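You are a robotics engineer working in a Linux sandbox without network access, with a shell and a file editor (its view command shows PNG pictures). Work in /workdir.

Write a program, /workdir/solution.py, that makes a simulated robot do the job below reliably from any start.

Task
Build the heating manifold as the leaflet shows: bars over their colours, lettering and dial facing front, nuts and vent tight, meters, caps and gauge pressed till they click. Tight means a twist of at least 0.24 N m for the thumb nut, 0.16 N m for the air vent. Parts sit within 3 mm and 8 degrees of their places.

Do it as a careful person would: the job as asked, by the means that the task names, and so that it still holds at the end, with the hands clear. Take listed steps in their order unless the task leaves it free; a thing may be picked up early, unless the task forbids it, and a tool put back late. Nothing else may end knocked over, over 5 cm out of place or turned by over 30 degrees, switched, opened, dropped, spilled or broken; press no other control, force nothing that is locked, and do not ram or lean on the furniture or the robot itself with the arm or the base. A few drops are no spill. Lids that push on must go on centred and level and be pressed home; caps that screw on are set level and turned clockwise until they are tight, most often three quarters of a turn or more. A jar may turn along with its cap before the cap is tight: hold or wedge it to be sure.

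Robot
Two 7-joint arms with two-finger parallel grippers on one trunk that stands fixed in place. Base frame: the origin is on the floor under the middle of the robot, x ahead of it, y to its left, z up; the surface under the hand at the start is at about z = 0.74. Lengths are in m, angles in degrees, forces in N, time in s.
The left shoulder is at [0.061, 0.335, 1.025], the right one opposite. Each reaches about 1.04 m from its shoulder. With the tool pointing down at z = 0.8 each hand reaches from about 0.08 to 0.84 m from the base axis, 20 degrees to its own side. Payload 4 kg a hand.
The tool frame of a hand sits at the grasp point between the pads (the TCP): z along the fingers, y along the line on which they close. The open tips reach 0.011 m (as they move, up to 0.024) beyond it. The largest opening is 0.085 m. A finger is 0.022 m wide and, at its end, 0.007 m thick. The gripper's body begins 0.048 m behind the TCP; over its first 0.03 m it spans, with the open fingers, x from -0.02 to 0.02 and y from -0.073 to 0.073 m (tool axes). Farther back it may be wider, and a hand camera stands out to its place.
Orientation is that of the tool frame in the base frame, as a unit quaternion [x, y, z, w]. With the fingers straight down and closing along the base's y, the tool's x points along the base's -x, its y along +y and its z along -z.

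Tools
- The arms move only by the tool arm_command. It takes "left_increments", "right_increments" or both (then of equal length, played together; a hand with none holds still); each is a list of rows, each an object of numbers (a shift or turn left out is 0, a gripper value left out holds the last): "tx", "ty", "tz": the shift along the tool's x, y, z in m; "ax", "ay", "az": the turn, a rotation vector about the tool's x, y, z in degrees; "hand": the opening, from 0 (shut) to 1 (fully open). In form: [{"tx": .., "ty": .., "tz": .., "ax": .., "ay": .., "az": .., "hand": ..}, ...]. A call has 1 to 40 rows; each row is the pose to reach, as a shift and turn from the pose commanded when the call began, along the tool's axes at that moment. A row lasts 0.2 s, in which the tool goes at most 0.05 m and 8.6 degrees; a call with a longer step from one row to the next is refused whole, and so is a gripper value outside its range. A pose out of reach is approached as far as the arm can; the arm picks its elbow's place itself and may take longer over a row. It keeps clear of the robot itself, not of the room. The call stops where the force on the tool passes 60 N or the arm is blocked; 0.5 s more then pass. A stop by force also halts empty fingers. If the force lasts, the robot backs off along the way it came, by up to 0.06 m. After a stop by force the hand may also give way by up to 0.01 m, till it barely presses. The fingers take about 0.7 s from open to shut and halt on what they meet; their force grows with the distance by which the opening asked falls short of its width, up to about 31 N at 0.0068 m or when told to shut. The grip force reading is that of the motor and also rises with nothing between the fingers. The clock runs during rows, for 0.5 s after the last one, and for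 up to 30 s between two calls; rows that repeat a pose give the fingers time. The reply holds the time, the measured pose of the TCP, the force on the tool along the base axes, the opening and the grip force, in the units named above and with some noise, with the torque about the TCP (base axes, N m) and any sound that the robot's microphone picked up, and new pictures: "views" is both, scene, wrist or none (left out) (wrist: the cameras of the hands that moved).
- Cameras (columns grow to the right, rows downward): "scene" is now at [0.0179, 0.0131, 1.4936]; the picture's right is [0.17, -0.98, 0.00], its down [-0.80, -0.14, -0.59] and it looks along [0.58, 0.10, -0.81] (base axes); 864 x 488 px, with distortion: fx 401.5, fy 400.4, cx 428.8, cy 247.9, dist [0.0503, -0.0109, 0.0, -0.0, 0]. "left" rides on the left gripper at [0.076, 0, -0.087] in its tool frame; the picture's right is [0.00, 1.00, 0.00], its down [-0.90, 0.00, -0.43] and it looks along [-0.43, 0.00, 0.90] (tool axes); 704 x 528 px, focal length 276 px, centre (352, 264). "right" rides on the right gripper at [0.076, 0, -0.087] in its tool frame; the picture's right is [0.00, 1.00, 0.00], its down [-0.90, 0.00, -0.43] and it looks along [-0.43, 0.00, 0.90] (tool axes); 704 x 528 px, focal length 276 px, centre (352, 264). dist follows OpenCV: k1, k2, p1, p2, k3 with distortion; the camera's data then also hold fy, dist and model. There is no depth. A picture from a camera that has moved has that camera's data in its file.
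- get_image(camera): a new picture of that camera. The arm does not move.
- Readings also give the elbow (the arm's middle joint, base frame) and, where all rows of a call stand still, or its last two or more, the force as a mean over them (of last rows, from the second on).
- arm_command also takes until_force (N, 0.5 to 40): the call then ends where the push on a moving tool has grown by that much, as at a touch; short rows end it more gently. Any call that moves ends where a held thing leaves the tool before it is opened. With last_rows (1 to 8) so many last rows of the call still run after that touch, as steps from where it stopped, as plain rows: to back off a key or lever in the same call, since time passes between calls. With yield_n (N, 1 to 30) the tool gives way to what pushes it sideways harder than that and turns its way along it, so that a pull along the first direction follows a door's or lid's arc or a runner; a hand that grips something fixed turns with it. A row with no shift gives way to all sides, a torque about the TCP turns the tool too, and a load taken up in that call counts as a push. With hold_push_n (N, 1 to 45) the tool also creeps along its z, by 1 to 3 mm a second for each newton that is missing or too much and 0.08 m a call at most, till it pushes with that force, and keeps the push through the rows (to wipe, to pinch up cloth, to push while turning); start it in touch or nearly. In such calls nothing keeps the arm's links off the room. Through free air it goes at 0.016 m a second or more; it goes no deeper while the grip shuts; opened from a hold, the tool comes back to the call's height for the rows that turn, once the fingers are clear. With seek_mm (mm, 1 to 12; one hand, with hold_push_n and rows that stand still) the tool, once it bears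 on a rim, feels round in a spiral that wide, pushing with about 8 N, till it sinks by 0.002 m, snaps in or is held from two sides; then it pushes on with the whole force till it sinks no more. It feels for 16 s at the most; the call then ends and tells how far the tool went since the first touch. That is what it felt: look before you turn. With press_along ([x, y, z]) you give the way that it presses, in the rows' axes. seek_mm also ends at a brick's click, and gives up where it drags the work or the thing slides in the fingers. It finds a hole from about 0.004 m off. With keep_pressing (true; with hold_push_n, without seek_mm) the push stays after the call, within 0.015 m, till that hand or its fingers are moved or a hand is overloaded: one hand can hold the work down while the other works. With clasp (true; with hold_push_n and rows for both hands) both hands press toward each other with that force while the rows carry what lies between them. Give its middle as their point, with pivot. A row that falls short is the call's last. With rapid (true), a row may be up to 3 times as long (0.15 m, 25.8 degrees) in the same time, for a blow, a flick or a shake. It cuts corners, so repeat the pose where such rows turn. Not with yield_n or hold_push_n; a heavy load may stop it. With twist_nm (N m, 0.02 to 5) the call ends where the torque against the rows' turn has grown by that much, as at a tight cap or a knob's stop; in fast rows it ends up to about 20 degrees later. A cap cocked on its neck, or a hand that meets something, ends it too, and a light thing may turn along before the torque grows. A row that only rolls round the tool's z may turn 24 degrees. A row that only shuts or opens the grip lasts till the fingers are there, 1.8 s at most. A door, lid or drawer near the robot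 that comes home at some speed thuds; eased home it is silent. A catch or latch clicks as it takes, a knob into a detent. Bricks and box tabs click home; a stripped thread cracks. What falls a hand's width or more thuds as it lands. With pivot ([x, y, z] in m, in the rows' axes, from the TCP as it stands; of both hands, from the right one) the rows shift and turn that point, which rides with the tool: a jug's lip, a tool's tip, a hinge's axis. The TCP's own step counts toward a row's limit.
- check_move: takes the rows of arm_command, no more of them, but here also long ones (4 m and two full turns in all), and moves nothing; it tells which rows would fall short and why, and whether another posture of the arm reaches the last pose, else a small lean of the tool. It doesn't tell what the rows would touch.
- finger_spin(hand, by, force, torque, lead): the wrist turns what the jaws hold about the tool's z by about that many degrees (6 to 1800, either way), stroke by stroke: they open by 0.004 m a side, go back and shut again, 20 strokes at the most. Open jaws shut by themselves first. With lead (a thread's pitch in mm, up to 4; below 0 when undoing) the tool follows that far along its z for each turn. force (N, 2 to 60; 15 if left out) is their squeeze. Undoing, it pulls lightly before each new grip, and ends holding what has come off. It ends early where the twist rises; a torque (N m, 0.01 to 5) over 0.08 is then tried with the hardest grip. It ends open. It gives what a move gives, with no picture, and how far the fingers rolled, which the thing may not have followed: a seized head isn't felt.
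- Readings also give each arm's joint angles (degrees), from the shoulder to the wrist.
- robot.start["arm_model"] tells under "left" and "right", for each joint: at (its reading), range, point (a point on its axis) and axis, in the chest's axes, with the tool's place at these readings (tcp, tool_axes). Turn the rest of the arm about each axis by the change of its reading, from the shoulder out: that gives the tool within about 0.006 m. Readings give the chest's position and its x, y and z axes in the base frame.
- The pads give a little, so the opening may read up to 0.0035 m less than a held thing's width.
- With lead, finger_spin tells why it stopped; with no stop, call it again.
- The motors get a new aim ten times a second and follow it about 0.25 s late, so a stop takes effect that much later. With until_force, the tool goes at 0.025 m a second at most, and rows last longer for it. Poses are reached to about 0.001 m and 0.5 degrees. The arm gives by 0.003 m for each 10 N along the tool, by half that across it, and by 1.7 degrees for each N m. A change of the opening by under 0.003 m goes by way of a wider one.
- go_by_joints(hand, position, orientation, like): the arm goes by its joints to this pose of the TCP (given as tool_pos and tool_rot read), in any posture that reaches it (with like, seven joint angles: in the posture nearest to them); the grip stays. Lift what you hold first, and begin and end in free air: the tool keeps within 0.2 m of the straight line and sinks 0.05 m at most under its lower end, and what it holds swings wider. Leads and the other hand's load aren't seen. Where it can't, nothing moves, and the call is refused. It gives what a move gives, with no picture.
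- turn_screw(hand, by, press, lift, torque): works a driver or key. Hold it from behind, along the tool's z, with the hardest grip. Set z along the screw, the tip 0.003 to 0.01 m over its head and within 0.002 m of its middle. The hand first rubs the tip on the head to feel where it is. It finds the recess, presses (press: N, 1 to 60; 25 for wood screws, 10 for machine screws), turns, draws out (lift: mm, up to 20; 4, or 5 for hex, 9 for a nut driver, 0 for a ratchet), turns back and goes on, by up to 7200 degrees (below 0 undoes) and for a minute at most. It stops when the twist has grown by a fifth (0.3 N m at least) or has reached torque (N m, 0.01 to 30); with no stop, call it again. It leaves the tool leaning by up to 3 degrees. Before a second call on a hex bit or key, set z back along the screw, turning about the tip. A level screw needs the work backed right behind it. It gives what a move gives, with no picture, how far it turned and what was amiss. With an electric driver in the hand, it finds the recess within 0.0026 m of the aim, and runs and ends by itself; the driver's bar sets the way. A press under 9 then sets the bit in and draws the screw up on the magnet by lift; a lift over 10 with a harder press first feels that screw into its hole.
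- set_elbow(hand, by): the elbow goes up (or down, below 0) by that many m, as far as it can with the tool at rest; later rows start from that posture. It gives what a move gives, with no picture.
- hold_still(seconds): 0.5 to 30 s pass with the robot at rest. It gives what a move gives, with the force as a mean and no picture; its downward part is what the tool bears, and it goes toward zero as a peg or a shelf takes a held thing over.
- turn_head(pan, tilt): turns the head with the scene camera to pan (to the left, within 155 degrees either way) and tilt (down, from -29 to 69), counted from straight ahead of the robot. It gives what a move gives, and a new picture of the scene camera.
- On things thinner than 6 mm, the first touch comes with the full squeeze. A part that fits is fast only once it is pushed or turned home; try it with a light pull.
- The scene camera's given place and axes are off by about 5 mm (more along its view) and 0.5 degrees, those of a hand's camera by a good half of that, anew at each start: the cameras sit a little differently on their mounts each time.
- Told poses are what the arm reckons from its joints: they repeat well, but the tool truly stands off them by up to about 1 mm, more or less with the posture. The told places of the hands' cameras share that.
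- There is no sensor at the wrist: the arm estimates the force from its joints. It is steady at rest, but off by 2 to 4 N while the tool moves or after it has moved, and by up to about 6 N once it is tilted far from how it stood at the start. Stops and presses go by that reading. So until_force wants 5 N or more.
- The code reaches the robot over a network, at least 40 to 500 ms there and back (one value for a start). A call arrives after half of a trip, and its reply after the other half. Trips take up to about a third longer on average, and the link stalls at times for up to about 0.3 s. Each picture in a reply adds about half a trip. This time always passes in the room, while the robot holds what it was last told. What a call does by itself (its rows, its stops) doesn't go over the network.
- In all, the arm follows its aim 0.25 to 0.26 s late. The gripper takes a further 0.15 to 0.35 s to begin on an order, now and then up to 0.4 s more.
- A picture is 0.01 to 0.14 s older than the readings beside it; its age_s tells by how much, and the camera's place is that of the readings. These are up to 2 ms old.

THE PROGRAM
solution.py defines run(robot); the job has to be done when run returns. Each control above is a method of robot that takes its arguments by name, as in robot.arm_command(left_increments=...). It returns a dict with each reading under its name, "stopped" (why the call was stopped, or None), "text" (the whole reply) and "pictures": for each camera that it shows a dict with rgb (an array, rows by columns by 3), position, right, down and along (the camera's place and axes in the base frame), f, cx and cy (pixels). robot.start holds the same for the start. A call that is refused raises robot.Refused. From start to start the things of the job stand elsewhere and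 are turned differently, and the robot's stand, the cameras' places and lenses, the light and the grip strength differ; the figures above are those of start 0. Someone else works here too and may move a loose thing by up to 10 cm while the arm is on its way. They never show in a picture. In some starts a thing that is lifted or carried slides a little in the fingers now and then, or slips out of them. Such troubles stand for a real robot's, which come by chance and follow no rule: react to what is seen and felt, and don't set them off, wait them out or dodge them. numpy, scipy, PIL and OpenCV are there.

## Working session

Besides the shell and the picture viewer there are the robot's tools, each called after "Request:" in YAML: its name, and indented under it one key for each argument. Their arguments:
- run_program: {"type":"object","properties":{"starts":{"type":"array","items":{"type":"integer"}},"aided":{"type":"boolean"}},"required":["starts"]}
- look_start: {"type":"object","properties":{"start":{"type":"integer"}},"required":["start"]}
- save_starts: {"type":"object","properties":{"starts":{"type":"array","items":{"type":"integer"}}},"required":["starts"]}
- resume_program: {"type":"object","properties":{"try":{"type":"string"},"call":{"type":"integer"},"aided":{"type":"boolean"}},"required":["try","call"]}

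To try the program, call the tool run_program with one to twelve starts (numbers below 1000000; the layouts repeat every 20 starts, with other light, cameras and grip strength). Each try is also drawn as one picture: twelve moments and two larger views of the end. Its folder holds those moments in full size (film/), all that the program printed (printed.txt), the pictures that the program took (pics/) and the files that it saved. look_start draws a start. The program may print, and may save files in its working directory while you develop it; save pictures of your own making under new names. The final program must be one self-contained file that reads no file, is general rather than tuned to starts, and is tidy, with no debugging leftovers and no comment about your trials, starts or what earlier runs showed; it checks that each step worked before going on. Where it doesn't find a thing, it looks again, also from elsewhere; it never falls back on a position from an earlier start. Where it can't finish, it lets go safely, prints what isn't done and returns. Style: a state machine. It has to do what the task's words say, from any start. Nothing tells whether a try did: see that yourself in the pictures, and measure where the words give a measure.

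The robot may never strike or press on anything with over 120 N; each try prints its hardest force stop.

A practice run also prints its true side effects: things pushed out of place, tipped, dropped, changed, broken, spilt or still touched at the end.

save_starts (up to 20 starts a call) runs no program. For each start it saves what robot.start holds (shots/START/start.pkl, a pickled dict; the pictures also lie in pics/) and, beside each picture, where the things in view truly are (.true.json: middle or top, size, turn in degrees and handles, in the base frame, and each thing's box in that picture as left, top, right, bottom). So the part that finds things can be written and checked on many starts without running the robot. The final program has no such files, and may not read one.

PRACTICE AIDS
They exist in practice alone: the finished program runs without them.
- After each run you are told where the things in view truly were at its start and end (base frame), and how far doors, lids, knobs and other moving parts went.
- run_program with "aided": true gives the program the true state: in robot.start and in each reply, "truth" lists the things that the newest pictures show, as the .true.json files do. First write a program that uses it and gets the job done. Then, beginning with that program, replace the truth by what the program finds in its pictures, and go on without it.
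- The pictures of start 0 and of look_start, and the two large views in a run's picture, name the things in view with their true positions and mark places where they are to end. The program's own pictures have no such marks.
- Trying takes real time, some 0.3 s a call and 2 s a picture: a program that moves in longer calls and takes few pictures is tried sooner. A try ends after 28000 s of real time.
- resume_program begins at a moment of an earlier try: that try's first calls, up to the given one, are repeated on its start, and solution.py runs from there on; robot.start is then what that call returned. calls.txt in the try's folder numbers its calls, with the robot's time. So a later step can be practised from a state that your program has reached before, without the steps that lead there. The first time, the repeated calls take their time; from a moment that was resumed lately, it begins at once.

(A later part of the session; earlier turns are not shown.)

```bash
cd /workdir; cat src/g_machine.py
```

```text
# ----------------------------------------------------------------------------
# The state machine. Each state is a method that returns the next one.
# ----------------------------------------------------------------------------

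MOST_TRIES = 12          # setbacks and extra moves in one job
PITCH = 1.25             # of the threads


class Builder:
    def __init__(self, robot):
        self.robot = robot
        self.arms = [Arm(robot, side) for side in ("left", "right")]
        self.bench, self.jobs = Bench(), leaflet_jobs()
        self.arm, self.job, self.plan = self.arms[0], None, None
        self.calibrated = False
        self.held = None        # the pose of the carried part in the tool's frame
        self.inside = False     # the fingers are at a part
        self.spots = None       # where a search has yet to look
        self.clues = []         # where it begins
        self.failed = []        # arms and tool poses at which this job has met a setback
        self.tries = 0

    def run(self, state):
        while state:
            try:
                state = state()
            except Setback as setback:
                print(f"{self.job.name if self.job else 'survey'}: {setback}")
                self.tries += 1
                state = self.recover if self.tries < MOST_TRIES + 3 else self.finish

    # -- getting to know the bench

    def survey(self):
        """Find the leaflet and the bracket with the head camera."""
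        for arm in self.arms:
            self.park(arm)
        for pan, tilt in ((0, 52), (15, 45), (-15, 58)):
            picture = self.arm.call("turn_head", pan=pan, tilt=tilt)["pictures"]["scene"]
            view = View(picture, camera_place(picture), [(gripper_shape(FULL_OPENING), arm.tool) for arm in self.arms])
            sights, area = [(view, view.clear())], (range(200, 1000, 6), range(-750, 750, 6), [BENCH_Z])
            leaflets = candidates(sights, LEAFLET, [pose()], dots(*area), 0.7)
            brackets = candidates(sights, BRACKET, turns(BRACKET, 5), dots(*area), 0.65)
            if leaflets and brackets:
                self.bench.leaflet, self.bench.bracket.place = leaflets[0], brackets[0]
                return self.calibrate
        raise Setback("the bracket or the leaflet is not in sight")

    def calibrate(self):
        """Look round with each hand, and learn from the bracket just where its camera sits."""
        bench, overviews, all_views = self.bench, [], []
        for arm in self.arms[::-1]:
            self.use(arm)
            tools = [bench.leaflet @ tool_pose(x, arm.sign * 320, 300, 180, lean) for x, lean in ((-400, 0), (-150, -8))]
            middle = bench.bracket.place[:3, 3]
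            for winding, lean, aside in ((180, -20, 20), (110, 20, 0), (50, 0, 0), (260, 15, 0)):
                tools.append(tool_pose(*middle, heading(middle - arm.shoulder) + winding, lean) @ pose(aside, 0, -185))
            views = [self.picture(tool) for tool in tools]
            nearby = candidates([(view, view.clear()) for view in views[2:]], BRACKET,
                                [bench.bracket.place @ pose(yaw=yaw) for yaw in np.arange(-6, 6.1, 1.5)],
                                dots(range(-42, 43, 3), range(-42, 43, 3), [0]), 0.6)
            if not nearby:
                raise Setback("the bracket is not where it was seen")
            terms = [(view, lambda x, view=view: inv(view.place @ pose(*x[:6])) @ nearby[0] @ pose(*x[6:]))
                     for view in views]
            x, quality = align(BRACKET.shape, terms, (3, 3, 4, 0.15, 0.15, 0.15, 10, 10, 3, 2), 20)
            if quality < 0.5:
                raise Setback(f"the {arm.side} camera could not be set true")
            bench.bracket.place = raised(nearby[0] @ pose(*x[6:]), -x[8])
            arm.mount = arm.mount @ pose(*x[:6])
            arm.datum[2] += x[8]
            arm.read(arm.reply)
            for view in views:
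                view.place = raised(view.place @ pose(*x[:6]), -x[8])
            overviews.append(views[1])
            all_views = views[2:] + all_views + views[:2]
        leaflets = candidates([(view, view.clear()) for view in overviews], LEAFLET, [bench.leaflet],
                              dots(range(-44, 45, 2), range(-44, 45, 2), [0]), 0.6)
        if leaflets:
            bench.leaflet = fit(overviews, LEAFLET.shape, leaflets[0], (5, 5), 5)[0]
        bench.find_missing(overviews)
        for view in all_views:
            bench.notice(view)
        self.calibrated = True
        return self.choose

    def search(self):
        """Look at the next spot for what is lacking."""
        spot, winding = self.spots.pop(0)
        self.use(self.arms[0 if spot[1] > 0 else 1])
        x, y = max(spot[0], 380), spot[1]
        outward = np.array([x, y]) - self.arm.shoulder[:2]
        view = self.picture(tool_pose(x, y, BENCH_Z + 160, heading(outward) + winding, -15 * (norm(outward) > 420)))
        self.bench.find_missing([view])
        self.bench.check_rack(view, self.lacking())
        self.bench.notice(view)
        return self.choose

    # -- one part after the other

    def choose(self):
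        """Decide what comes next."""
        bench = self.bench
        self.job, self.plan = next((job for job in self.jobs if not job.done), None), None
        if not self.job or self.tries >= MOST_TRIES:
            return self.finish
        if not self.calibrated:
            return self.survey
        if not bench.missing and not self.lacking():
            self.spots, self.clues = None, []
        elif self.spots is None:
            self.spots = self.search_spots()
        if self.spots:
            return self.search
        bench.missing = [thing for thing in bench.missing if apart(thing.place, NOWHERE) < 1]
        if self.job.thing:
            return self.inspect
        taken = [job.thing for job in self.jobs]
        things = [thing for thing in bench.located() if thing.kind.part is self.job.kind and thing not in taken]
        for thing in sorted(things, key=lambda thing: (not thing.kind.righting, apart(thing.place, self.seat_of(self.job)))):
            self.plan = self.plan_move(thing, self.arms)
            if self.plan:
                return self.approach
        self.tries += 3
        self.spots = self.search_spots()
        raise Setback(f"no {self.job.kind.name} " + ("can be taken hold of" if things else "is in sight"))

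    def approach(self):
        """Go over the part and see just where it is."""
        bench, plan, thing = self.bench, self.plan, self.plan.thing
        self.use(plan.arm)
        for extra in (0, 50):
            view = self.picture(raised(self.hover(plan), extra))
            if thing.holder:
                place = bench.match(view, thing, (3, 3, 0))
                if place is not None:
                    thing.place = place
                    break
            else:
                shown = [other for other in bench.notice(view)
                         if other.kind is thing.kind and apart(other.place, thing.place) < 15]
                if shown:
                    thing = shown[0]
                    break
                if thing not in bench.things:
                    return self.miss(thing)
        else:
            return self.miss(thing)
        self.plan = self.plan_move(thing, [self.arm])
        if not self.plan:
            raise Setback(f"the {thing.kind.name} is out of this hand's reach")
        return self.grasp

    def grasp(self):
        arm, plan = self.arm, self.plan
        self.enter(15)
        self.held = squeezed(inv(arm.tool) @ plan.thing.place, plan.grip)
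        self.bench.things.remove(plan.thing)
        expect_free(arm.line(raised(arm.tool, 22), 8))
        self.tries += bool(plan.result)
        return self.set_down if plan.result else self.carry

    def carry(self):
        """Bring the part over its seat, and see how it and the manifold lie."""
        job, plan, bench = self.job, self.plan, self.bench
        base = job.base.thing if job.base else bench.bracket
        for extra, reach in ((22, 4), (50, 10)):
            view = self.picture(raised(plan.goal @ inv(self.held), job.entry + extra))
            self.follow_slide(view)
            hiding = bench.shapes(base) + [(job.kind.shape, self.arm.tool @ self.held)]
            place, quality = fit([view], base.kind.shape, base.place, (reach / 2, reach / 2, 1, reach / 8), reach, hiding)
            if quality > 0.45:
                plan.goal = bench.shift(base, place) @ plan.goal
                return self.seat
        self.miss_manifold()
        raise Setback("the manifold is not where it was")

    def seat(self):
        arm, job, plan = self.arm, self.job, self.plan
        if not self.lower(job.entry) and not (self.tries % 3 and "two sides" in str(arm.reply["stopped"])):
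            expect_free(arm.line(raised(arm.tool, job.entry), 8))
            self.tries += 1
            if self.tries % 3:
                return self.carry
            self.bench.astray.add(job.kind)
            self.miss_manifold()
            raise Setback("it does not go on")
        self.held = None
        self.set_on(Thing(job.kind, plan.goal))
        return self.press if job.clicks else self.release

    def press(self):
        """Push the part home, harder at each further try."""
        if not self.arm.clicked:
            self.arm.line(raised(self.arm.tool, -9), 1.5, until_force=min(18 + 8 * self.tries, 38))
        return self.release

    def tighten(self):
        """Run the part down with a light grip; then turn it with the hardest, past the point where the fingers slip."""
        job, swing, grip = self.job, self.plan.swing, self.plan.grip
        place, floor, sink = job.thing.place, self.seat_of(job)[2, 3], 2 * swing * PITCH / 360
        idle = [0.0]
        for _ in range(int(np.ceil((place[2, 3] - floor + 0.3) / sink))):
            self.turn(swing, grip.opening)
            idle.append(self.turn(-swing, grip.width - 3.5))
            job.turning, place[2, 3] = True, max(floor, place[2, 3] - sink)
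        swing = min(swing, 45)
        for _ in range(5):
            self.turn(swing, grip.opening)
            twists = sorted(self.turn(yaw, 0) for yaw in np.linspace(swing, -swing, 9)[1:])
            if np.mean(twists[-4:]) - np.median(idle) >= job.twist:
                job.fast = True
                return self.release
        raise Setback("it does not get tight")

    def release(self):
        self.withdraw()
        self.job.fast |= self.job.clicks and self.arm.clicked
        return self.inspect

    def inspect(self):
        """Look at the part on its seat. Where a doubt remains, or it isn't fast yet, the fingers go back to it."""
        job, bench = self.job, self.bench
        seen = None
        for view in self.views_of(job.thing):
            place = bench.match(view, job.thing, (2, 2, 3), (0, 7, 13))
            if place is not None:
                seen = place
                if apart(place, job.thing.place) < 2.6 and abs(place - job.thing.place)[2, 3] < 3.5:
                    job.sure = True
                    break
        else:
            if seen is not None and job.turning:
                job.thing.place, job.fast = seen, job.fast and self.tries > 2
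                self.tries += 1
            elif seen is not None and not (job.fast and job.clicks) and self.tries < 6:
                job.thing.place, job.thing = seen, None
                raise Setback("it does not sit as it should")
        if not job.fast or not job.sure:
            return self.regrip
        job.done, self.tries, self.failed = True, 0, []
        return self.choose

    def regrip(self):
        """Take hold of the part where it sits: to screw it down, to try it with a light pull or to feel that it is there."""
        job = self.job
        planner = Planner(self.bench, self.arms, job.thing, self.failed)
        self.plan = planner.to_turn() if job.twist else planner.in_place()
        if not self.plan:
            raise Setback("no hand can get at it")
        job.thing.place = self.plan.goal
        self.use(self.plan.arm)
        arm = self.arm
        place = self.bench.match(self.picture(self.hover(self.plan)), job.thing, (2, 2, 0))
        if place is not None:
            job.thing.place = place
        try:
            self.enter(0)
        except Setback:
            if place is None:
                self.miss(job.thing)
                job.thing = None
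            raise
        job.sure, arm.clicked = True, False
        if job.twist and not job.fast:
            return self.tighten
        if job.clicks and not job.fast:
            self.tries += 1
            job.fast = bool(arm.line(raised(arm.tool, 4), 0.8, until_force=6)["stopped"])
            return self.release if job.fast else self.press
        return self.release

    def set_down(self):
        """Stand the part on the bench, or put it back where it came from."""
        plan = self.plan
        entry = 13 if plan.result.holder else 5
        self.follow_slide(self.picture(raised(plan.goal @ inv(self.held), entry + 20)))
        self.lower(entry, beyond=2.0 if plan.result.holder else 0.3)
        self.held = None
        self.bench.things.append(plan.result)
        self.withdraw()
        return self.choose

    # -- when a step has gone wrong, and the end

    def recover(self):
        """Get the hand free, with the part put back if it still has it."""
        arm, plan, job = self.arm, self.plan, self.job
        if self.held is not None:
            arm.grip(0)
            if self.holds():
                self.failed.append((arm, plan.goal @ plan.grip.place))
                plan.goal, plan.result = plan.thing.place, plan.thing
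                return self.set_down
            self.held = None
            self.bench.astray.add(job.kind)
            if not plan.result and apart(arm.tool, plan.goal) < 40:
                self.set_on(Thing(job.kind, plan.goal))
                self.clues += [arm.tool[:3, 3], plan.thing.place[:3, 3]]
            else:
                self.clues += list(np.linspace(plan.thing.place[:3, 3], arm.tool[:3, 3], 3))
                if plan.thing.kind in (RED_BAR, BLUE_BAR):
                    self.bench.things.append(plan.thing)
            self.spots, self.inside = None, False
        elif plan:
            self.failed.append((arm, plan.thing.place @ plan.grip.place))
        self.withdraw()
        return self.choose

    def finish(self):
        """Let go, move the hands clear and tell what isn't done."""
        try:
            if self.held is not None:
                self.arm.line(raised(self.arm.tool, BENCH_Z - self.arm.tool[2, 3]), 5, until_force=6)
                self.held = None
            if self.inside:
                self.withdraw()
            for arm in self.arms:
                self.park(arm)
        except Setback as setback:
            print(f"The hands could not be parked: {setback}")
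        undone = [job.name for job in self.jobs if not job.done]
        print("Not done: " + ", ".join(undone) if undone else "The manifold is built.")

    # -- bookkeeping

    def seat_of(self, job):
        return (job.base.thing if job.base else self.bench.bracket).place @ job.seat

    def plan_move(self, thing, arms):
        job = self.job
        return Planner(self.bench, arms, thing, self.failed).next_move(raised(self.seat_of(job), job.thread), job.entry)

    def set_on(self, thing):
        job = self.job
        job.thing, job.fast, job.turning, job.sure = thing, not job.clicks and not job.twist, False, False
        thing.holder = self.bench.bracket
        self.bench.things.append(thing)

    def lacking(self):
        """The kinds of which fewer parts are known than the leaflet calls for."""
        wanted, known = [job.kind for job in self.jobs], [thing.kind.part for thing in self.bench.things]
        return {kind for kind in wanted if known.count(kind) < wanted.count(kind)}

    def miss(self, thing):
        """Note that a part is not where it was."""
        bench = self.bench
        print(f"{self.job.name}: the {thing.kind.name} is not where it was")
        if thing.holder and thing.holder.kind is STAND:
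            bench.missing.append(thing.holder)
        elif thing in bench.things:
            bench.things.remove(thing)
            bench.missing += [bench.rack] * (thing.holder is bench.rack)
        bench.astray.add(thing.kind.part)
        self.tries += 1
        self.clues.insert(0, thing.place[:3, 3])
        self.spots = None
        return self.choose

    def miss_manifold(self):
        self.bench.missing.append(self.bench.bracket)
        self.clues, self.spots = [self.bench.bracket.place[:3, 3]], None

    def search_spots(self):
        """Places to look at, each with the hand's winding: the clues, then the whole bench from two sides."""
        area = carry(self.bench.leaflet, dots((-400, -240, -100), (-500, -260, 0, 240, 460), [0]))
        area = sorted(area, key=lambda spot: norm(spot - (self.clues or [self.arm.tool[:3, 3]])[0]))
        return [(spot, winding) for spots, windings in ((self.clues, (180, 90)), (area, (180, 270)))
                for winding in windings for spot in spots]

    # -- motions

    def use(self, arm):
        for other in self.arms:
            if other is not arm:
                self.park(other)
        self.arm = arm

    def park(self, arm):
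        """Let an arm wait high at its own side."""
        if not arm.parked:
            self.arm, self.inside = arm, False
            self.travel(tool_pose(350, self.bench.leaflet[1, 3] + arm.sign * 400, BENCH_Z + 330, 180))
            arm.raise_elbow()
            arm.parked = True

    def travel(self, target, **options):
        """Move the working arm clear of everything on the bench; a part is carried no higher than need be."""
        arm, bench, loaded = self.arm, self.bench, self.held is not None
        body = gripper_shape(round(arm.width)).skin
        body = np.vstack([body, carry(self.held, self.plan.thing.kind.shape.skin) if loaded
                          else gripper_shape(FULL_OPENING).skin])
        relief = cv2.dilate(bench.relief(), cv2.getStructuringElement(cv2.MORPH_ELLIPSE, (7, 7)))
        unknown = 145 if bench.missing else 38 if self.spots or not loaded else 0
        relief = np.maximum(relief, BENCH_Z + unknown)

        def clearance(tool):
            points = carry(tool, body)
            return tool[2, 3] + (relief[tuple(cells(points).T[::-1])] - points[:, 2]).max() + 12

        depth = bench.leaflet[0, 3] - 20 - (0.7 * self.plan.thing.kind.shape.radius if loaded else 0)
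        arm.travel(target, clearance, 0.0 if loaded else BENCH_Z + 140, depth, **options)

    def picture(self, target):
        self.travel(target, views="wrist")
        return self.arm.view()

    def views_of(self, thing):
        """Pictures of a part on the manifold: the last one taken, if any, then two from other sides."""
        if self.arm.side in self.arm.reply.get("pictures", {}):
            yield self.arm.view()
        self.use(self.arms[0 if thing.place[1, 3] > 0 else 1])
        for winding in (110, 250):
            yaw = heading(thing.place[:3, 3] - self.arm.shoulder) + winding
            yield self.picture(tool_pose(*thing.place[:3, 3] + [0, 0, 90], yaw))

    @staticmethod
    def hover(plan):
        return plan.thing.place @ plan.grip.place @ pose(z=-reach_in(plan.thing.kind, plan.grip) - 20)

    def enter(self, rise):
        """Put the fingers round the part and close them, in a pose from which the hand can still rise."""
        arm, plan = self.arm, self.plan
        thing, grip = plan.thing, plan.grip
        higher = raised(thing.place @ grip.place, rise)
        tool = raised(arm.within_reach(higher, (higher @ grip.pinch())[:3, 3])[0], -rise)
        if apart(arm.tool, self.hover(plan)) > 15 or not alike(arm.tool, self.hover(plan), 80, 12):
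            self.travel(self.hover(plan))
        arm.grip(grip.opening)
        self.inside = True
        expect_free(arm.line(tool @ pose(z=-reach_in(thing.kind, grip)), 20))
        arm.line(tool, 5, until_force=12)
        if not alike(arm.tool, tool, 3.5, 5):
            raise Setback("the fingers met something")
        arm.grip(0)
        self.check_hold()

    def holds(self):
        return abs(self.arm.width - self.plan.grip.width) < 4

    def check_hold(self):
        if not self.holds():
            raise Setback(f"the fingers are {self.arm.width:.0f} mm apart, and not on the part")

    def follow_slide(self, view):
        """See how far the part has slid in the fingers."""
        self.check_hold()
        pinch = self.plan.grip.pinch()
        shape = self.plan.thing.kind.shape.moved(inv(pinch) @ self.held)
        start = self.arm.tool @ pinch
        spread = (2, 0.4, 2, 0, 2.5)
        fits = [fit([view], shape, raised(start, -drop), spread, 4) for drop in (0, 5, 10, 15)]
        place, quality = max(fits, key=lambda result: result[1] + 0.08 * (result is fits[0]))
        if place is not fits[0][0]:
            place, quality = fit([view], shape, place, spread, 4)
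        slide = inv(start) @ place
        if quality > 0.4 and (abs(slide[0, 3]) > 1.6 or abs(slide[2, 3]) > 2 or tilt_of(slide) > 3.5):
            self.held = pinch @ slide @ inv(pinch) @ self.held

    def lower(self, entry, beyond=2.0):
        """Let the part down to its goal, feeling for the way in if it meets a rim; tells whether it got there."""
        arm, goal = self.arm, self.plan.goal
        arm.clicked = False
        above, below = raised(goal, entry + 3), raised(goal, -beyond)
        expect_free(arm.line(above @ inv(self.held), 10, above[:3, 3]))
        arm.line(below @ inv(self.held), 2.5, goal[:3, 3], until_force=8)
        self.check_hold()
        if not arm.clicked and (arm.tool @ self.held - goal)[2, 3] > 4.5 and entry > 5:
            arm.follow([arm.tool] * 5, hold_push_n=12, seek_mm=4, press_along=(-arm.tool[2, :3]).tolist(), views="wrist")
            self.follow_slide(arm.view())
        return arm.clicked or (arm.tool @ self.held - goal)[2, 3] < 5.5

    def turn(self, yaw, opening):
        """Set the fingers, swing the hand round the part's axis to this yaw and tell the twist that it meets there."""
        arm, grip, place = self.arm, self.plan.grip, self.job.thing.place
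        here = wrap(yaw_of(inv(place) @ arm.tool @ inv(grip.place)))
        step = 4 if not opening else 22 if tilt_of(grip.place) > 179 else 8
        tools = [place @ pose(yaw=each) @ grip.place for each in np.linspace(here, yaw, int(abs(yaw - here) / step) + 2)]
        tools = [arm.within_reach(tool, (tool @ grip.pinch())[:3, 3])[0] for tool in tools]
        expect_free(arm.follow([arm.tool, *tools], opening))
        if opening < grip.width:
            self.check_hold()
        return arm.reply[arm.side + "_ft_torque"][2]

    def withdraw(self):
        """Let go, back out along the fingers, rise clear of everything and open wide for a picture."""
        arm, plan = self.arm, self.plan
        if self.inside:
            arm.grip(max(plan.grip.opening, arm.width))
            arm.line(arm.tool @ pose(z=-reach_in(plan.thing.kind, plan.grip)), 8)
            self.inside = False
        self.travel(raised(arm.tool, 15))
        arm.grip(FULL_OPENING, views="wrist")


def run(robot):
    builder = Builder(robot)
    builder.run(builder.choose)
```

```bash
cd /workdir; cat src/c_vision.py; cat dev/tail.py dev/mk.py dev/lib.py dev/lg.sh dev/ev.sh dev/h1.py
```

```text
# ----------------------------------------------------------------------------
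# Pictures: finding things by their colours and fitting shapes to their edges
# ----------------------------------------------------------------------------

def camera_place(picture):
    axes = Rotation.from_matrix(np.array([picture["right"], picture["down"], picture["along"]]).T)
    return frame(axes.as_matrix(), 1000 * np.array(picture["position"]))


class View:
    """A picture, the place of its camera, and the shapes that stand in the way, each with its pose."""

    def __init__(self, picture, place, blockers=(), bench_tint=None):
        self.place, self.blockers = place, list(blockers)
        self.focal = np.array([picture["f"], picture.get("fy", picture["f"])])
        self.centre = np.array([picture["cx"], picture["cy"]]) - 0.5
        self.dist = np.array(picture.get("dist", np.zeros(5)), float)
        rgb = np.float32(picture["rgb"])
        self.size = np.array(rgb.shape[1::-1])
        self.lab = cv2.GaussianBlur(cv2.cvtColor(rgb / 255, cv2.COLOR_RGB2Lab), (0, 0), 0.6)
        logs = np.log(cv2.GaussianBlur(rgb, (0, 0), 0.7) + 4)
        tints = logs[..., ::2] - logs[..., 1:2]
        if bench_tint is None:
            pixels, shown = self.sees(carry(inv(place), dots(range(280, 700, 10), range(-500, 500, 10), [BENCH_Z])))
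            bench_tint = np.median(self.read(tints, pixels[shown]), 0)
        self.bench_tint = bench_tint
        red, blue = np.moveaxis(tints - bench_tint, 2, 0)
        self.colours = {"bench": (abs(red) < 0.07) & (abs(blue) < 0.11),
                        "wood": (red > 0.06) & (red < 0.35) & (blue < 0.0),
                        "grey": (red < 0.03) & (red > -0.3) & (blue > 0.11) & (blue < 0.5),
                        "glass": (red < 0.2) & (blue > 0.06) & (blue < 0.5),
                        "blue": (blue > 0.5) | (red < -0.3) & (blue > 0.3),
                        "red": (red > 0.3) & (blue > -0.2),
                        "brass": blue < -0.25}
        light = self.lab[..., 0] / np.median(self.lab[..., 0][self.colours["bench"]])
        self.colours.update(dark=light < 0.33, lit=light > 0.33, pale=light > 0.85, dull=light < 0.85)

    def read(self, image, pixels):
        columns, rows = np.moveaxis(np.clip(np.rint(pixels), 0, self.size - 1).astype(int), -1, 0)
        return image[rows, columns]

    def pixels(self, points):
        """Pixels of points given in the camera's frame."""
        flat = points[..., :2] / np.maximum(points[..., 2:], 1.0)
        if self.dist.any():
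            r2 = np.minimum((flat ** 2).sum(-1, keepdims=True), 4.0)
            flat = flat * (1 + r2 * (self.dist[0] + r2 * (self.dist[1] + r2 * self.dist[4])))
        return self.centre + self.focal * flat

    def project(self, points):
        return self.pixels(carry(inv(self.place), points))

    def scale(self, place):
        """Pixels to the mm at this pose."""
        return self.focal[0] / norm(place[:3, 3] - self.place[:3, 3])

    def sees(self, points, blockers=()):
        """Pixels of points given in the camera's frame, and which of them are in plain sight."""
        pixels = self.pixels(points)
        shown = (points[:, 2] > 10) & (pixels > 3).all(1) & (pixels < self.size - 4).all(1)
        for shape, place in self.blockers + list(blockers):
            relative = inv(place) @ self.place
            shown[shown] = ~shape.hides(relative[:3, 3], carry(relative, points[shown]), 1.0)
        return pixels, shown

    def cover(self, shapes, grown=0):
        """The pixels that the shapes cover, grown by so many pixels."""
        mask = np.zeros(self.size[::-1], np.uint8)
        for shape, place in shapes:
            for prism in shape.prisms:
                corners = carry(inv(self.place) @ place, prism.corners)
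                if corners[:, 2].min() > 5:
                    cv2.fillConvexPoly(mask, cv2.convexHull(np.int32(np.rint(self.pixels(corners)))), 1)
        return cv2.dilate(mask, cv2.getStructuringElement(cv2.MORPH_ELLIPSE, (2 * grown + 1,) * 2)) > 0

    def clear(self, shapes=()):
        """The pixels that neither the hands nor these shapes cover."""
        mask = ~self.cover(self.blockers, 4) & ~self.cover(shapes, 2)
        mask[[0, -1]] = mask[:, [0, -1]] = False
        return mask

    def outline(self, shape, relative, blockers=()):
        """The visible edge points of a shape at `relative` to the camera, their pixels and normals."""
        points, tangents = shape.edges(inv(relative)[:3, 3])
        pixels, shown = self.sees(carry(relative, points), blockers)
        points, tangents, pixels = points[shown], tangents[shown], pixels[shown]
        run = self.pixels(carry(relative, points + 0.5 * tangents)) - pixels
        return points, pixels, run[:, ::-1] * [1, -1] / np.maximum(norm(run, axis=1), 1e-9)[:, None]

    def nearest_edges(self, pixels, normals, reach):
        """How far along each normal the picture has an edge, and how clear it is (0 to 1)."""
        steps = np.arange(-reach - 1, reach + 1.01, 0.5)
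        spots = np.float32(pixels[:, None] + steps[None, :, None] * normals[:, None])
        profile = cv2.remap(self.lab, spots, None, cv2.INTER_LINEAR, borderMode=cv2.BORDER_REPLICATE)
        slope = norm(profile[:, 2:] - profile[:, :-2], axis=2)
        middle, steps = slope[:, 1:-1], steps[2:-2]
        peak = (middle >= slope[:, :-2]) & (middle >= slope[:, 2:])
        best = np.argmax(peak * middle * np.exp(-(steps / reach) ** 2), 1)
        rows = np.arange(len(best))
        a, b, c = slope[rows, best], slope[rows, best + 1], slope[rows, best + 2]
        offsets = steps[best] + 0.25 * (a - c) / np.minimum(a - 2 * b + c, -1e-6)
        return np.clip(offsets, -reach, reach), peak[rows, best] * b * b / (b * b + 9)


def align(shape, terms, spread, farthest, blockers=()):
    """Fit unknowns x so that the shape's edges lie on those of the pictures, up to `farthest` pixels off.

    Each term is a view and a function of x that gives the shape's pose in its camera's frame.
    Returns x and the share of the edges that found a match.
    """
    x, weights = np.zeros(len(spread)), 1 / np.maximum(spread, 1e-4) ** 2
    for reach in [*farthest * 0.75 ** np.arange(np.log(1.7 / farthest) / np.log(0.75)), 1.5, 1.5]:
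        slopes, offsets, clear = [], [], []
        for view, relative in terms:
            points, pixels, normals = view.outline(shape, relative(x), blockers)
            if len(points):
                offset, clearness = view.nearest_edges(pixels, normals, reach)
                shifts = [view.pixels(carry(relative(x + 0.01 * unit), points)) - pixels for unit in np.eye(len(x))]
                slopes.append((np.array(shifts) * normals).sum(2).T / 0.01)
                offsets.append(offset)
                clear.append(clearness)
        if sum(map(len, offsets)) < 12:
            return x, 0.0
        trust = np.concatenate([each * min(1, 50 / len(each)) for each in clear])
        slopes, offsets, clear = np.vstack(slopes), np.concatenate(offsets), np.concatenate(clear)
        step = np.zeros(len(x))
        for _ in range(6):
            weighted = slopes.T * (trust / (1 + ((offsets - slopes @ step) / (0.3 * reach)) ** 2))
            step = np.linalg.solve(weighted @ slopes + np.diag(weights), weighted @ offsets - weights * x)
        x = x + step
    return x, np.mean(clear * (np.abs(offsets - slopes @ step) < 1.2))


def fit(views, shape, place, spread, reach, blockers=()):
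    """The pose within about `reach` of `place` at which the shape matches best, and how well.

    `spread` tells how unsure x, y, z, yaw, pitch and roll are, in the shape's own axes.
    """
    terms = [(view, lambda x, start=inv(view.place) @ place: start @ pose(*x)) for view in views]
    x, quality = align(shape, terms, spread, max(4.0, reach * views[0].scale(place)), blockers)
    return place @ pose(*x), quality


def best_fit(views, shape, places, *arguments):
    return max((fit(views, shape, place, *arguments) for place in places), key=lambda result: result[1])


def colour_share(sights, colour, points):
    """For each row of points, the share that has this colour; a sight is a view and its clear pixels."""
    seen = hits = 0
    for view, clear in sights:
        pixels = view.project(points)
        shown = view.read(clear, pixels)
        seen, hits = seen + shown.sum(-1), hits + (shown & view.read(view.colours[colour], pixels)).sum(-1)
    return hits / np.maximum(seen, 0.6 * points.shape[-2])


def candidates(sights, kind, rests, spots, least):
    """The best poses of a kind by its colours, trying each resting pose at each spot."""
    rows = []
    for number, rest in enumerate(rests):
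        paint = [(colour, carry(rest, points)) for colour, points in kind.paint]
        chosen = spots[colour_share(sights, paint[0][0], spots[:, None] + paint[0][1][::5]) > least / 2]
        scores = np.mean([colour_share(sights, colour, chosen[:, None] + points) for colour, points in paint], 0)
        rows.append(np.c_[scores, np.full(len(scores), number), chosen + rest[:3, 3]][scores >= least])
    rows, places = np.vstack(rows), []
    while len(rows) and len(places) < 12:
        best = rows[np.argmax(rows[:, 0])]
        distances = norm(rows[:, 2:] - best[2:], axis=1)
        as_good = rows[(distances < 14) & (rows[:, 0] > best[0] - 0.02)]
        number = as_good[np.argmin(norm(as_good[:, 2:] - as_good[:, 2:].mean(0), axis=1)), 1]
        places.append(frame(rests[int(number)][:3, :3], as_good[as_good[:, 1] == number, 2:].mean(0)))
        rows = rows[distances > 0.7 * kind.shape.radius]
    return places


def sense(view, kind, place):
    """How well the sides that face the camera look as they should, from -1 to 1; 0 if none does."""
    votes = []
    for colour, points, normal in kind.signs:
        points = carry(place, points)
        sight = view.place[:3, 3] - points.mean(0)
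        pixels, shown = view.sees(carry(inv(view.place), points))
        if sight @ place[:3, :3] @ normal > 0.2 * norm(sight) and shown.mean() > 0.6:
            votes.append(2 * view.read(view.colours[colour], pixels[shown]).mean() - 1)
    return np.mean(votes) if votes else 0.0


def stands_out(view, clear, kind, place):
    """How well the kind at this pose matches a patch of its colour with bare bench around it (0 to 1)."""
    scale = view.scale(place)
    inner, outer = (view.cover([(kind.shape, place)], int(grown)) for grown in (1.5 + scale, 3 + 3.5 * scale))
    ring = outer & ~inner
    bare = (ring & clear & view.colours["bench"]).sum() / max((ring & clear).sum(), 0.5 * ring.sum(), 1)
    colour, points = kind.paint[0]
    points = carry(place, points)[None]
    body = colour_share([(view, clear)], colour, points) + 1 - colour_share([(view, clear)], "bench", points)
    return min(bare, body[0] / 2)




# ---- development harness
import pickle, os, time, io, traceback
CFG = dict(__CFG__)
class Proxy:
    def __init__(s, robot, n): s._r, s.n, s.start, s.Refused, s.last = robot, n, robot.start, robot.Refused, None
    def __getattr__(s, name):
        f = getattr(s._r, name)
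        def g(**k):
            s.n += 1
            try: r = f(**k)
            except s._r.Refused as e:
                LOG(f'   #{s.n} {name} REFUSED {e}'); raise
            s.last = r
            side = k.get('hand') or ('left' if 'left_increments' in k else 'right')
            opt = {a: (np.round(b, 2).tolist() if isinstance(b, (list, float)) else b) for a, b in k.items() if 'increments' not in a and a not in ('hand', 'position', 'orientation', 'like')}
            rows = k.get(side + '_increments')
            extra = [l for l in r['text'].split('\n') if l.split(':')[0] not in r and l.strip() and not l.startswith(('time_s', 'stopped'))]
            other = {a: b for a, b in r.items() if not a.startswith(('left', 'right', 'chest', 'head', 'time_s', 'text', 'pictures', 'truth', 'stopped'))}
            if r.get('truth'): TRUTH(r['truth'])
            if side + '_tool_pos' in r:
                LOG(f"   #{s.n} t{r['time_s']:.0f} {name[:6]} {side[0]} n{len(rows or [])} {opt} -> {np.round(1000*np.array(r[side+'_tool_pos']),1).tolist()} w{1000*r[side+'_gripper_width']:.1f} F{r[side+'_ft_force']} g{r[side+'_finger_force']:.0f} T{r[side+'_ft_torque'][2]} j3,7 {r[side+'_joint angles'][2]:.0f},{r[side+'_joint angles'][6]:.0f} ey{1000*r[side+'_elbow'][1]:.0f} {(r['stopped'] or '').split('; the commanded')[0].replace('the force on the tool changed by as much as was asked','TOUCH').replace('stopped in row','@')} {other or ''} {extra or ''}")
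            return r
        return g
_SEEN = []
def TRUTH(t):
    things = t['things'] if isinstance(t, dict) and 'things' in t else t
    if isinstance(things, dict): things = [x for v in things.values() for x in (v['things'] if isinstance(v, dict) else v)]
    for x in things:
        if 'centre' not in x: continue
        key = (x['name'], np.r_[1000 * np.array(x['centre']), x['yaw'], x['tilt']])
        if not any(n == key[0] and abs(v - key[1])[:3].max() < 1.5 and abs(v[4] - key[1][4]) < 2 and (abs(v[3] - key[1][3]) < 2 or 'nut' not in n and 'vent' not in n) for n, v in _SEEN):
            _SEEN.append(key); LOG('        T', key[0], np.round(key[1]).astype(int).tolist())
_LOGF = []
def LOG(*a):
    if not _LOGF: _LOGF.append(open('log.txt', 'w'))
    _print(*a, file=_LOGF[0], flush=True)
_print = print
def print(*a):
    _print(*a); LOG('>>', *a)
def xyz(T): return np.round(np.r_[T[:3, 3], wrap(yaw_of(T)), tilt_of(T)], 1).tolist()
KINDS = {v.name: v for v in list(globals().values()) + FALLEN if isinstance(v, Kind)}
class Pk(pickle.Pickler):
    def persistent_id(s, o):
        if isinstance(o, Proxy): return 'robot'
        if isinstance(o, Kind): return o.name
        if isinstance(o, dict) and 'pictures' in o: return 'reply'
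    def reducer_override(s, o):
        if isinstance(o, type) and globals().get(o.__name__) is o and o.__name__ in ('Builder', 'Arm', 'Bench', 'Thing', 'Job', 'Plan', 'View', 'Shape', 'Prism', 'Grip', 'Way'):
            return eval, (f"__import__('builtins')._G['{o.__name__}']",)
        return NotImplemented
def unpk(path, robot):
    import builtins; builtins._G = globals()
    class U(pickle.Unpickler):
        def persistent_load(s, i): return robot if i == 'robot' else None if i == 'reply' else KINDS[i]
    return U(open(path, 'rb')).load()
def wrap_state(name):
    f = getattr(Builder, name)
    def g(self, *a):
        os.makedirs('ck', exist_ok=True)
        with open(f'ck/{self.robot.n:04d}_{name}.pk', 'wb') as o: Pk(o).dump(self)
        t = time.process_time(); LOG(f'[{self.robot.n}] {name} {self.job.name if self.job else ""}')
        r = f(self, *a)
        if name in ('choose', 'approach', 'regrip') and self.job and self.plan and self.plan.arm:
            p = self.plan; c = p.arm.coordinates(p.thing.place @ p.grip.place)
            LOG('     plan', self.job.name, p.arm.side, p.thing.kind.name, xyz(p.thing.place), 'hand yaw %.0f lean %.0f' % (c[3], c[4]), 'RELAY ' + p.result.kind.name + str(xyz(p.result.place)) if p.result else '', 'cpu', round(time.process_time() - t, 1))
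        if name in ('calibrate', 'search'):
            LOG('     ', 'lacking', [k.name for k in self.lacking()], 'missing', [t.kind.name for t in self.bench.missing], 'leaflet', xyz(self.bench.leaflet)[:2], 'datum', [round(a.datum[2], 1) for a in self.arms], 'cpu', round(time.process_time() - t, 1))
            for t in self.bench.things:
                if name == 'calibrate' or t.kind.part in self.bench.astray and not t.holder: LOG('     ', t.kind.name, xyz(t.place))
        return r
    g.__name__ = name
    setattr(Builder, name, g)
for _n in 'survey calibrate search choose approach grasp carry seat press tighten release inspect regrip set_down recover finish'.split(): wrap_state(_n)
_fit = fit
def fit(views, shape, place, *a, **k):
    r = _fit(views, shape, place, *a, **k)
    import sys as _s
    fr = _s._getframe(1)
    if 'self' in fr.f_locals and isinstance(fr.f_locals['self'], Builder): LOG('     fit', fr.f_code.co_name, 'd', xyz(inv(place) @ r[0]), 'at', xyz(r[0])[:3], 'q%.2f' % r[1])
    return r
_match = Bench.match
def match(self, view, thing, *a):
    r = _match(self, view, thing, *a)
    LOG('     match', thing.kind.name, None if r is None else xyz(inv(thing.place) @ r)[:4])
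    return r
Bench.match = match
__HOOK__
def run(robot):
    try:
        if CFG.get('ck'):
            n = int(os.path.basename(CFG['ck'])[:4]); p = Proxy(robot, n); b = unpk(CFG['ck'], p)
            state = getattr(b, CFG.get('state') or os.path.basename(CFG['ck'])[5:-3])
            fresh = leaflet_jobs()
            for j, k in zip(b.jobs, fresh):
                for a, v in vars(k).items():
                    if a not in ('base', 'thing') and (a not in vars(j) or a in ('seat', 'entry', 'clicks', 'twist', 'thread')): setattr(j, a, v)
            for arm in b.arms:
                arm.reply = robot.start
        else:
            p = Proxy(robot, 0); b = Builder(p); state = b.choose
        b.run(state)
    except StopIteration: pass
    except Exception:
        print(traceback.format_exc())
"""mk.py [final] [ck=path] [state=name] [hook=file]"""
import sys,glob
src=''.join(open(f).read() for f in sorted(glob.glob('/workdir/src/[a-z]_*.py')))
if 'final' not in sys.argv:
    cfg=dict(a.split('=',1) for a in sys.argv[1:])
    if 'ck' in cfg: cfg['ck']=sorted(glob.glob('/workdir/runs/'+cfg['ck']+'*'))[0]; print(cfg['ck'])
    hook=open('/workdir/dev/'+cfg['hook']).read() if 'hook' in cfg else ''
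    src+=open('/workdir/dev/tail.py').read().replace('__CFG__',repr(cfg)).replace('__HOOK__',hook)
open('/workdir/solution.py','w').write(src); compile(src,'s','exec')
import glob,pickle,sys,time,json,re,os,builtins
exec(''.join(open(f).read() for f in sorted(glob.glob('/workdir/src/[a-z]_*.py'))))
sys.path.insert(0,'/workdir/dev')
from sv import load,grid as sheet
np.set_printoptions(suppress=True,precision=2,linewidth=170)
builtins._G=globals()
KINDS={v.name:v for v in list(globals().values())+FALLEN if isinstance(v,Kind)}
def mkview(l,mount=None,tint=None,block=()):
    tag,side,p,tool,w,truth=l
    if side=='scene': v=View(p,camera_place(p),block)
    else:
        t=frame((camera_place(p)@inv(MOUNT))[:3,:3],tool[:3,3])
        v=View(p,t@(MOUNT if mount is None else mount),[(gripper_shape(round(w),False),t)],tint); v.tool=t
    v.rgb=np.ascontiguousarray(p['rgb']); v.tag=tag; v.side=side
    return v
def xyz(T): return np.r_[T[:3,3],wrap(yaw_of(T))]
def draw(view,items,scale=2,crop=None,blockers=()):
    im=cv2.resize(view.rgb[:,:,::-1],None,fx=scale,fy=scale,interpolation=cv2.INTER_CUBIC).copy(); U=[]
    for shape,place in items:
        if not shape.drawn: continue
        _,uv,_=view.outline(shape,inv(view.place)@place,blockers); U.append(uv)
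        for u in (uv+0.5)*scale-0.5: cv2.circle(im,tuple(np.round(u*16).astype(int)),10,(0,255,0),-1,cv2.LINE_AA,4)
    if crop is not None and sum(map(len,U)):
        U=np.vstack(U); lo=np.maximum((U.min(0)-crop)*scale,0).astype(int); hi=((U.max(0)+crop)*scale).astype(int); im=im[lo[1]:hi[1],lo[0]:hi[0]]
    return im
def records(): return pickle.load(open('/workdir/dev/ds.pk','rb'))
def rview(r):
    p=json.load(open(r['file'][:-3]+'json')); p['rgb']=cv2.imread(r['file'])[:,:,::-1].copy()
    t=frame((camera_place(p)@inv(MOUNT))[:3,:3],r['pos'])
    v=View(p,t@r['mount'],[(gripper_shape(round(r['width']),False),t)],r['tint']); v.tool=t; v.rgb=p['rgb']; return v
def rbench(r):
    b=Bench(); b.missing=[]; b.leaflet=r['leaflet']; T=lambda g,h=None:[Thing(globals()[n],p.copy(),h) for n,p in r[g] if n!='STAND']
    b.bracket.place=r['manifold'][0][1]; b.things=[b.bracket]+T('manifold',b.bracket)[1:]+T('holders')+T('stock',b.rack)+T('loose'); return b
class _U(pickle.Unpickler):
    def persistent_load(s,i): return None if i in('robot','reply') else KINDS[i]
def ck(run,call):
    """builder at the last checkpoint at or before a call"""
    fs=sorted((f for f in glob.glob(f'/workdir/runs/{run}/ck/*.pk') if int(os.path.basename(f)[:4])<=call),key=lambda f:(os.path.basename(f)[:4],os.path.getmtime(f)))
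    return _U(open(fs[-1],'rb')).load()
def pics(run):
    """call -> (file, side, told position, width)"""
    d='/workdir/runs/'+run; fs=[f for f in sorted(glob.glob(d+'/pics/*.png')) if 'scene' not in f and not os.path.basename(f).startswith('000')]
    out={}
    for l in open(d+'/log.txt'):
        m=re.search(r"#(\d+) t\d+ arm_co (\w).*'views'.*-> (\[.*?\]) w([\d.]+)",l)
        if m: out[int(m[1])]=(fs[len(out)],m[2],eval(m[3]),float(m[4]))
    return out
def pview(run,call,b=None):
    f,side,pos,w=pics(run)[call]; b=b or ck(run,call-1); arm=b.arms[side=='r']
    v=rview(dict(file=f,pos=np.array(pos)-arm.datum,mount=arm.mount,width=w,tint=arm.bench_tint)); return v,b
#!/bin/bash
# lg.sh run from to [width] : log lines between two call numbers, compact
awk -v a=$2 -v b=$3 '{ if (match($0,/^ +#[0-9]+/)) {n=substr($1,2)+0} else if (match($0,/^\[[0-9]+\]/)) {n=substr($1,2)+0.5} } n>=a && n<=b+0.4' /workdir/runs/$1/log.txt | sed -e 's/arm_co //' -e "s/'until_force'/uf/" -e "s/{'views': 'wrist'}/pic/" -e 's/ {} / /' -e 's/(\(left\|right\) hand)//' -e 's/^ *//' -e 's/, /,/g' -e 's/ ey[-0-9]*//' -e 's/\.0\([],]\)/\1/g' | cut -c1-${4:-150}
#!/bin/bash
# ev.sh run pattern before after [nth] : compact log around the nth '>>' line matching
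n=$(grep -n "^>> .*$2" /workdir/runs/$1/log.txt | sed -n "${5:-1}p" | cut -d: -f1)
sed -n "$((n-$3)),$((n+$4))p" /workdir/runs/$1/log.txt | grep -v "fit follow_slide" | sed -e 's/arm_co //' -e "s/'until_force'/uf/" -e "s/{'views': 'wrist'}/pic/" -e 's/ {} / /' -e 's/(\(left\|right\) hand)//' -e 's/^ *//' -e 's/, /,/g' -e 's/ T[-0-9.]* j3.* ey[-0-9]*//' -e 's/\.0\([],]\)/\1/g' -e 's/ -> / /' -e 's/datum.*//' -e 's/cpu.*//' | cut -c1-${6:-140}
def experiment(self):
    arm, plan = self.arm, self.plan
    arm.read(self.robot.start)
    place, grip = plan.thing.place, plan.grip
    def tell(tag):
        r = arm.reply; t = r.get('truth'); nut = ''
        if t:
            things = t['things'] if isinstance(t, dict) and 'things' in t else t
            if isinstance(things, dict): things = [x for v in things.values() for x in (v['things'] if isinstance(v, dict) else v)]
            nut = [(x['centre'][2], x['yaw']) for x in things if 'nut' in x['name'] and norm(1000 * np.array(x['centre'][:2]) - place[:2, 3]) < 10][:1]
        _print(tag, 't%.1f' % r['time_s'], 'yaw %.1f' % wrap(yaw_of(arm.tool) - yaw_of(place @ grip.place)), 'Tz', r[arm.side + '_ft_torque'][2], 'F', r[arm.side + '_ft_force'], 'ff', r[arm.side + '_finger_force'], 'w%.1f' % arm.width, nut, (r['stopped'] or '')[:60], r.get('heard') or '')
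    turned, here = 0, 0
    for n in range(12):
        sunk = min(7.3, turned * PITCH / 360)
        at = lambda yaw: place @ pose(z=-sunk, yaw=yaw) @ grip.place
        arm.follow([arm.tool] + [at(y) for y in np.linspace(here, 104, int((104 - here) / 8) + 2)[1:]], grip.width + 9)
        arm.follow([arm.tool] + [at(y) for y in range(96, -105, -8)], grip.width - 2.5, **({'views': 'wrist'} if n > 8 else {}))
        if n > 8: tell('turn')
        here = wrap(yaw_of(arm.tool) - yaw_of(place @ grip.place)); turned += 104 - here
    for short in (1.5, 2.5, 3.5, 4.5, 31):
        arm.follow([arm.tool] + [at(y) for y in np.linspace(here, 60, int(abs(60 - here) / 8) + 2)[1:]], grip.width + 9)
        here = 60; arm.grip(grip.width - short); tz = []
        for k in range(8):
            r = arm.follow([at(here - y) for y in np.arange(3, 13, 3)], **({'views': 'wrist'} if k == 7 else {})); here -= 12; tz.append(r[arm.side + '_ft_torque'][2])
        tell('short %.1f' % short); _print(tz, np.mean(tz[1:]).round(2))
    raise StopIteration
Builder.experiment = experiment
```

```bash
cd /workdir; for r in 018_start9 018_start11 018_start118 018_start5 018_start6 018_start113 018_start116 018_start119; do echo == $r; grep -n "^>>" runs/$r/log.txt | cut -c1-120 | head -12; done; grep -n "tighten" runs/018_start{9,11,118}/log.txt
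```

```text
== 018_start9
395:>> thumb nut 1: stopped in row 5 (right hand): the held thing left the tool; the commanded pose is now the measured 
417:>> thumb nut 1: the thumb nut is not where it was
418:>> thumb nut 1: the fingers met something
446:>> thumb nut 1: the thumb nut on its side is not where it was
488:>> thumb nut 1: the manifold is not where it was
557:>> thumb nut 1: it does not go on
629:>> thumb nut 1: it does not go on
702:>> thumb nut 1: it does not go on
720:>> Not done: thumb nut 1, thumb nut 2, insert 1, insert 2, insert 3, cap 1, cap 2, cap 3, air vent, meter 1, meter 2
== 018_start11
140:>> strap 1: the strap is not where it was
202:>> strap 2: stopped in row 1 (left hand): the held thing left the tool; the commanded pose is now the measured one
390:>> thumb nut 1: the fingers are 36 mm apart, and not on the part
416:>> thumb nut 1: the thumb nut is not where it was
417:>> thumb nut 1: the fingers met something
439:>> thumb nut 1: the thumb nut on its side is not where it was
472:>> thumb nut 1: the thumb nut on its side is not where it was
529:>> thumb nut 1: it does not go on
608:>> thumb nut 1: it does not go on
682:>> thumb nut 1: it does not go on
695:>> thumb nut 1: the fingers are 13 mm apart, and not on the part
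705:>> Not done: thumb nut 1, thumb nut 2, insert 1, insert 2, insert 3, cap 1, cap 2, cap 3, air vent, meter 1, meter 2
== 018_start118
295:>> thumb nut 1: the fingers are 0 mm apart, and not on the part
305:>> thumb nut 1: the thumb nut is not where it was
1156:>> The manifold is built.
== 018_start5
927:>> The manifold is built.
== 018_start6
188:>> strap 2: the fingers met something
199:>> strap 2: the strap is not where it was
969:>> The manifold is built.
== 018_start113
938:>> The manifold is built.
== 018_start116
961:>> The manifold is built.
== 018_start119
231:>> strap 2: stopped in row 2 (right hand): the held thing left the tool; the commanded pose is now the measured one
248:>> strap 2: the strap is not where it was
255:>> strap 2: the strap is not where it was
580:>> insert 3: no insert can be taken hold of
585:>> insert 3: no insert can be taken hold of
590:>> insert 3: no insert can be taken hold of
597:>> Not done: insert 3, cap 1, cap 2, cap 3, air vent, meter 1, meter 2, meter 3, collar 1, collar 2, collar 3, gauge
runs/018_start9/log.txt:287:[116] tighten thumb nut 1
runs/018_start11/log.txt:290:[108] tighten thumb nut 1
runs/018_start118/log.txt:445:[152] tighten thumb nut 1
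runs/018_start118/log.txt:561:[213] tighten thumb nut 2
runs/018_start118/log.txt:873:[368] tighten air vent
```

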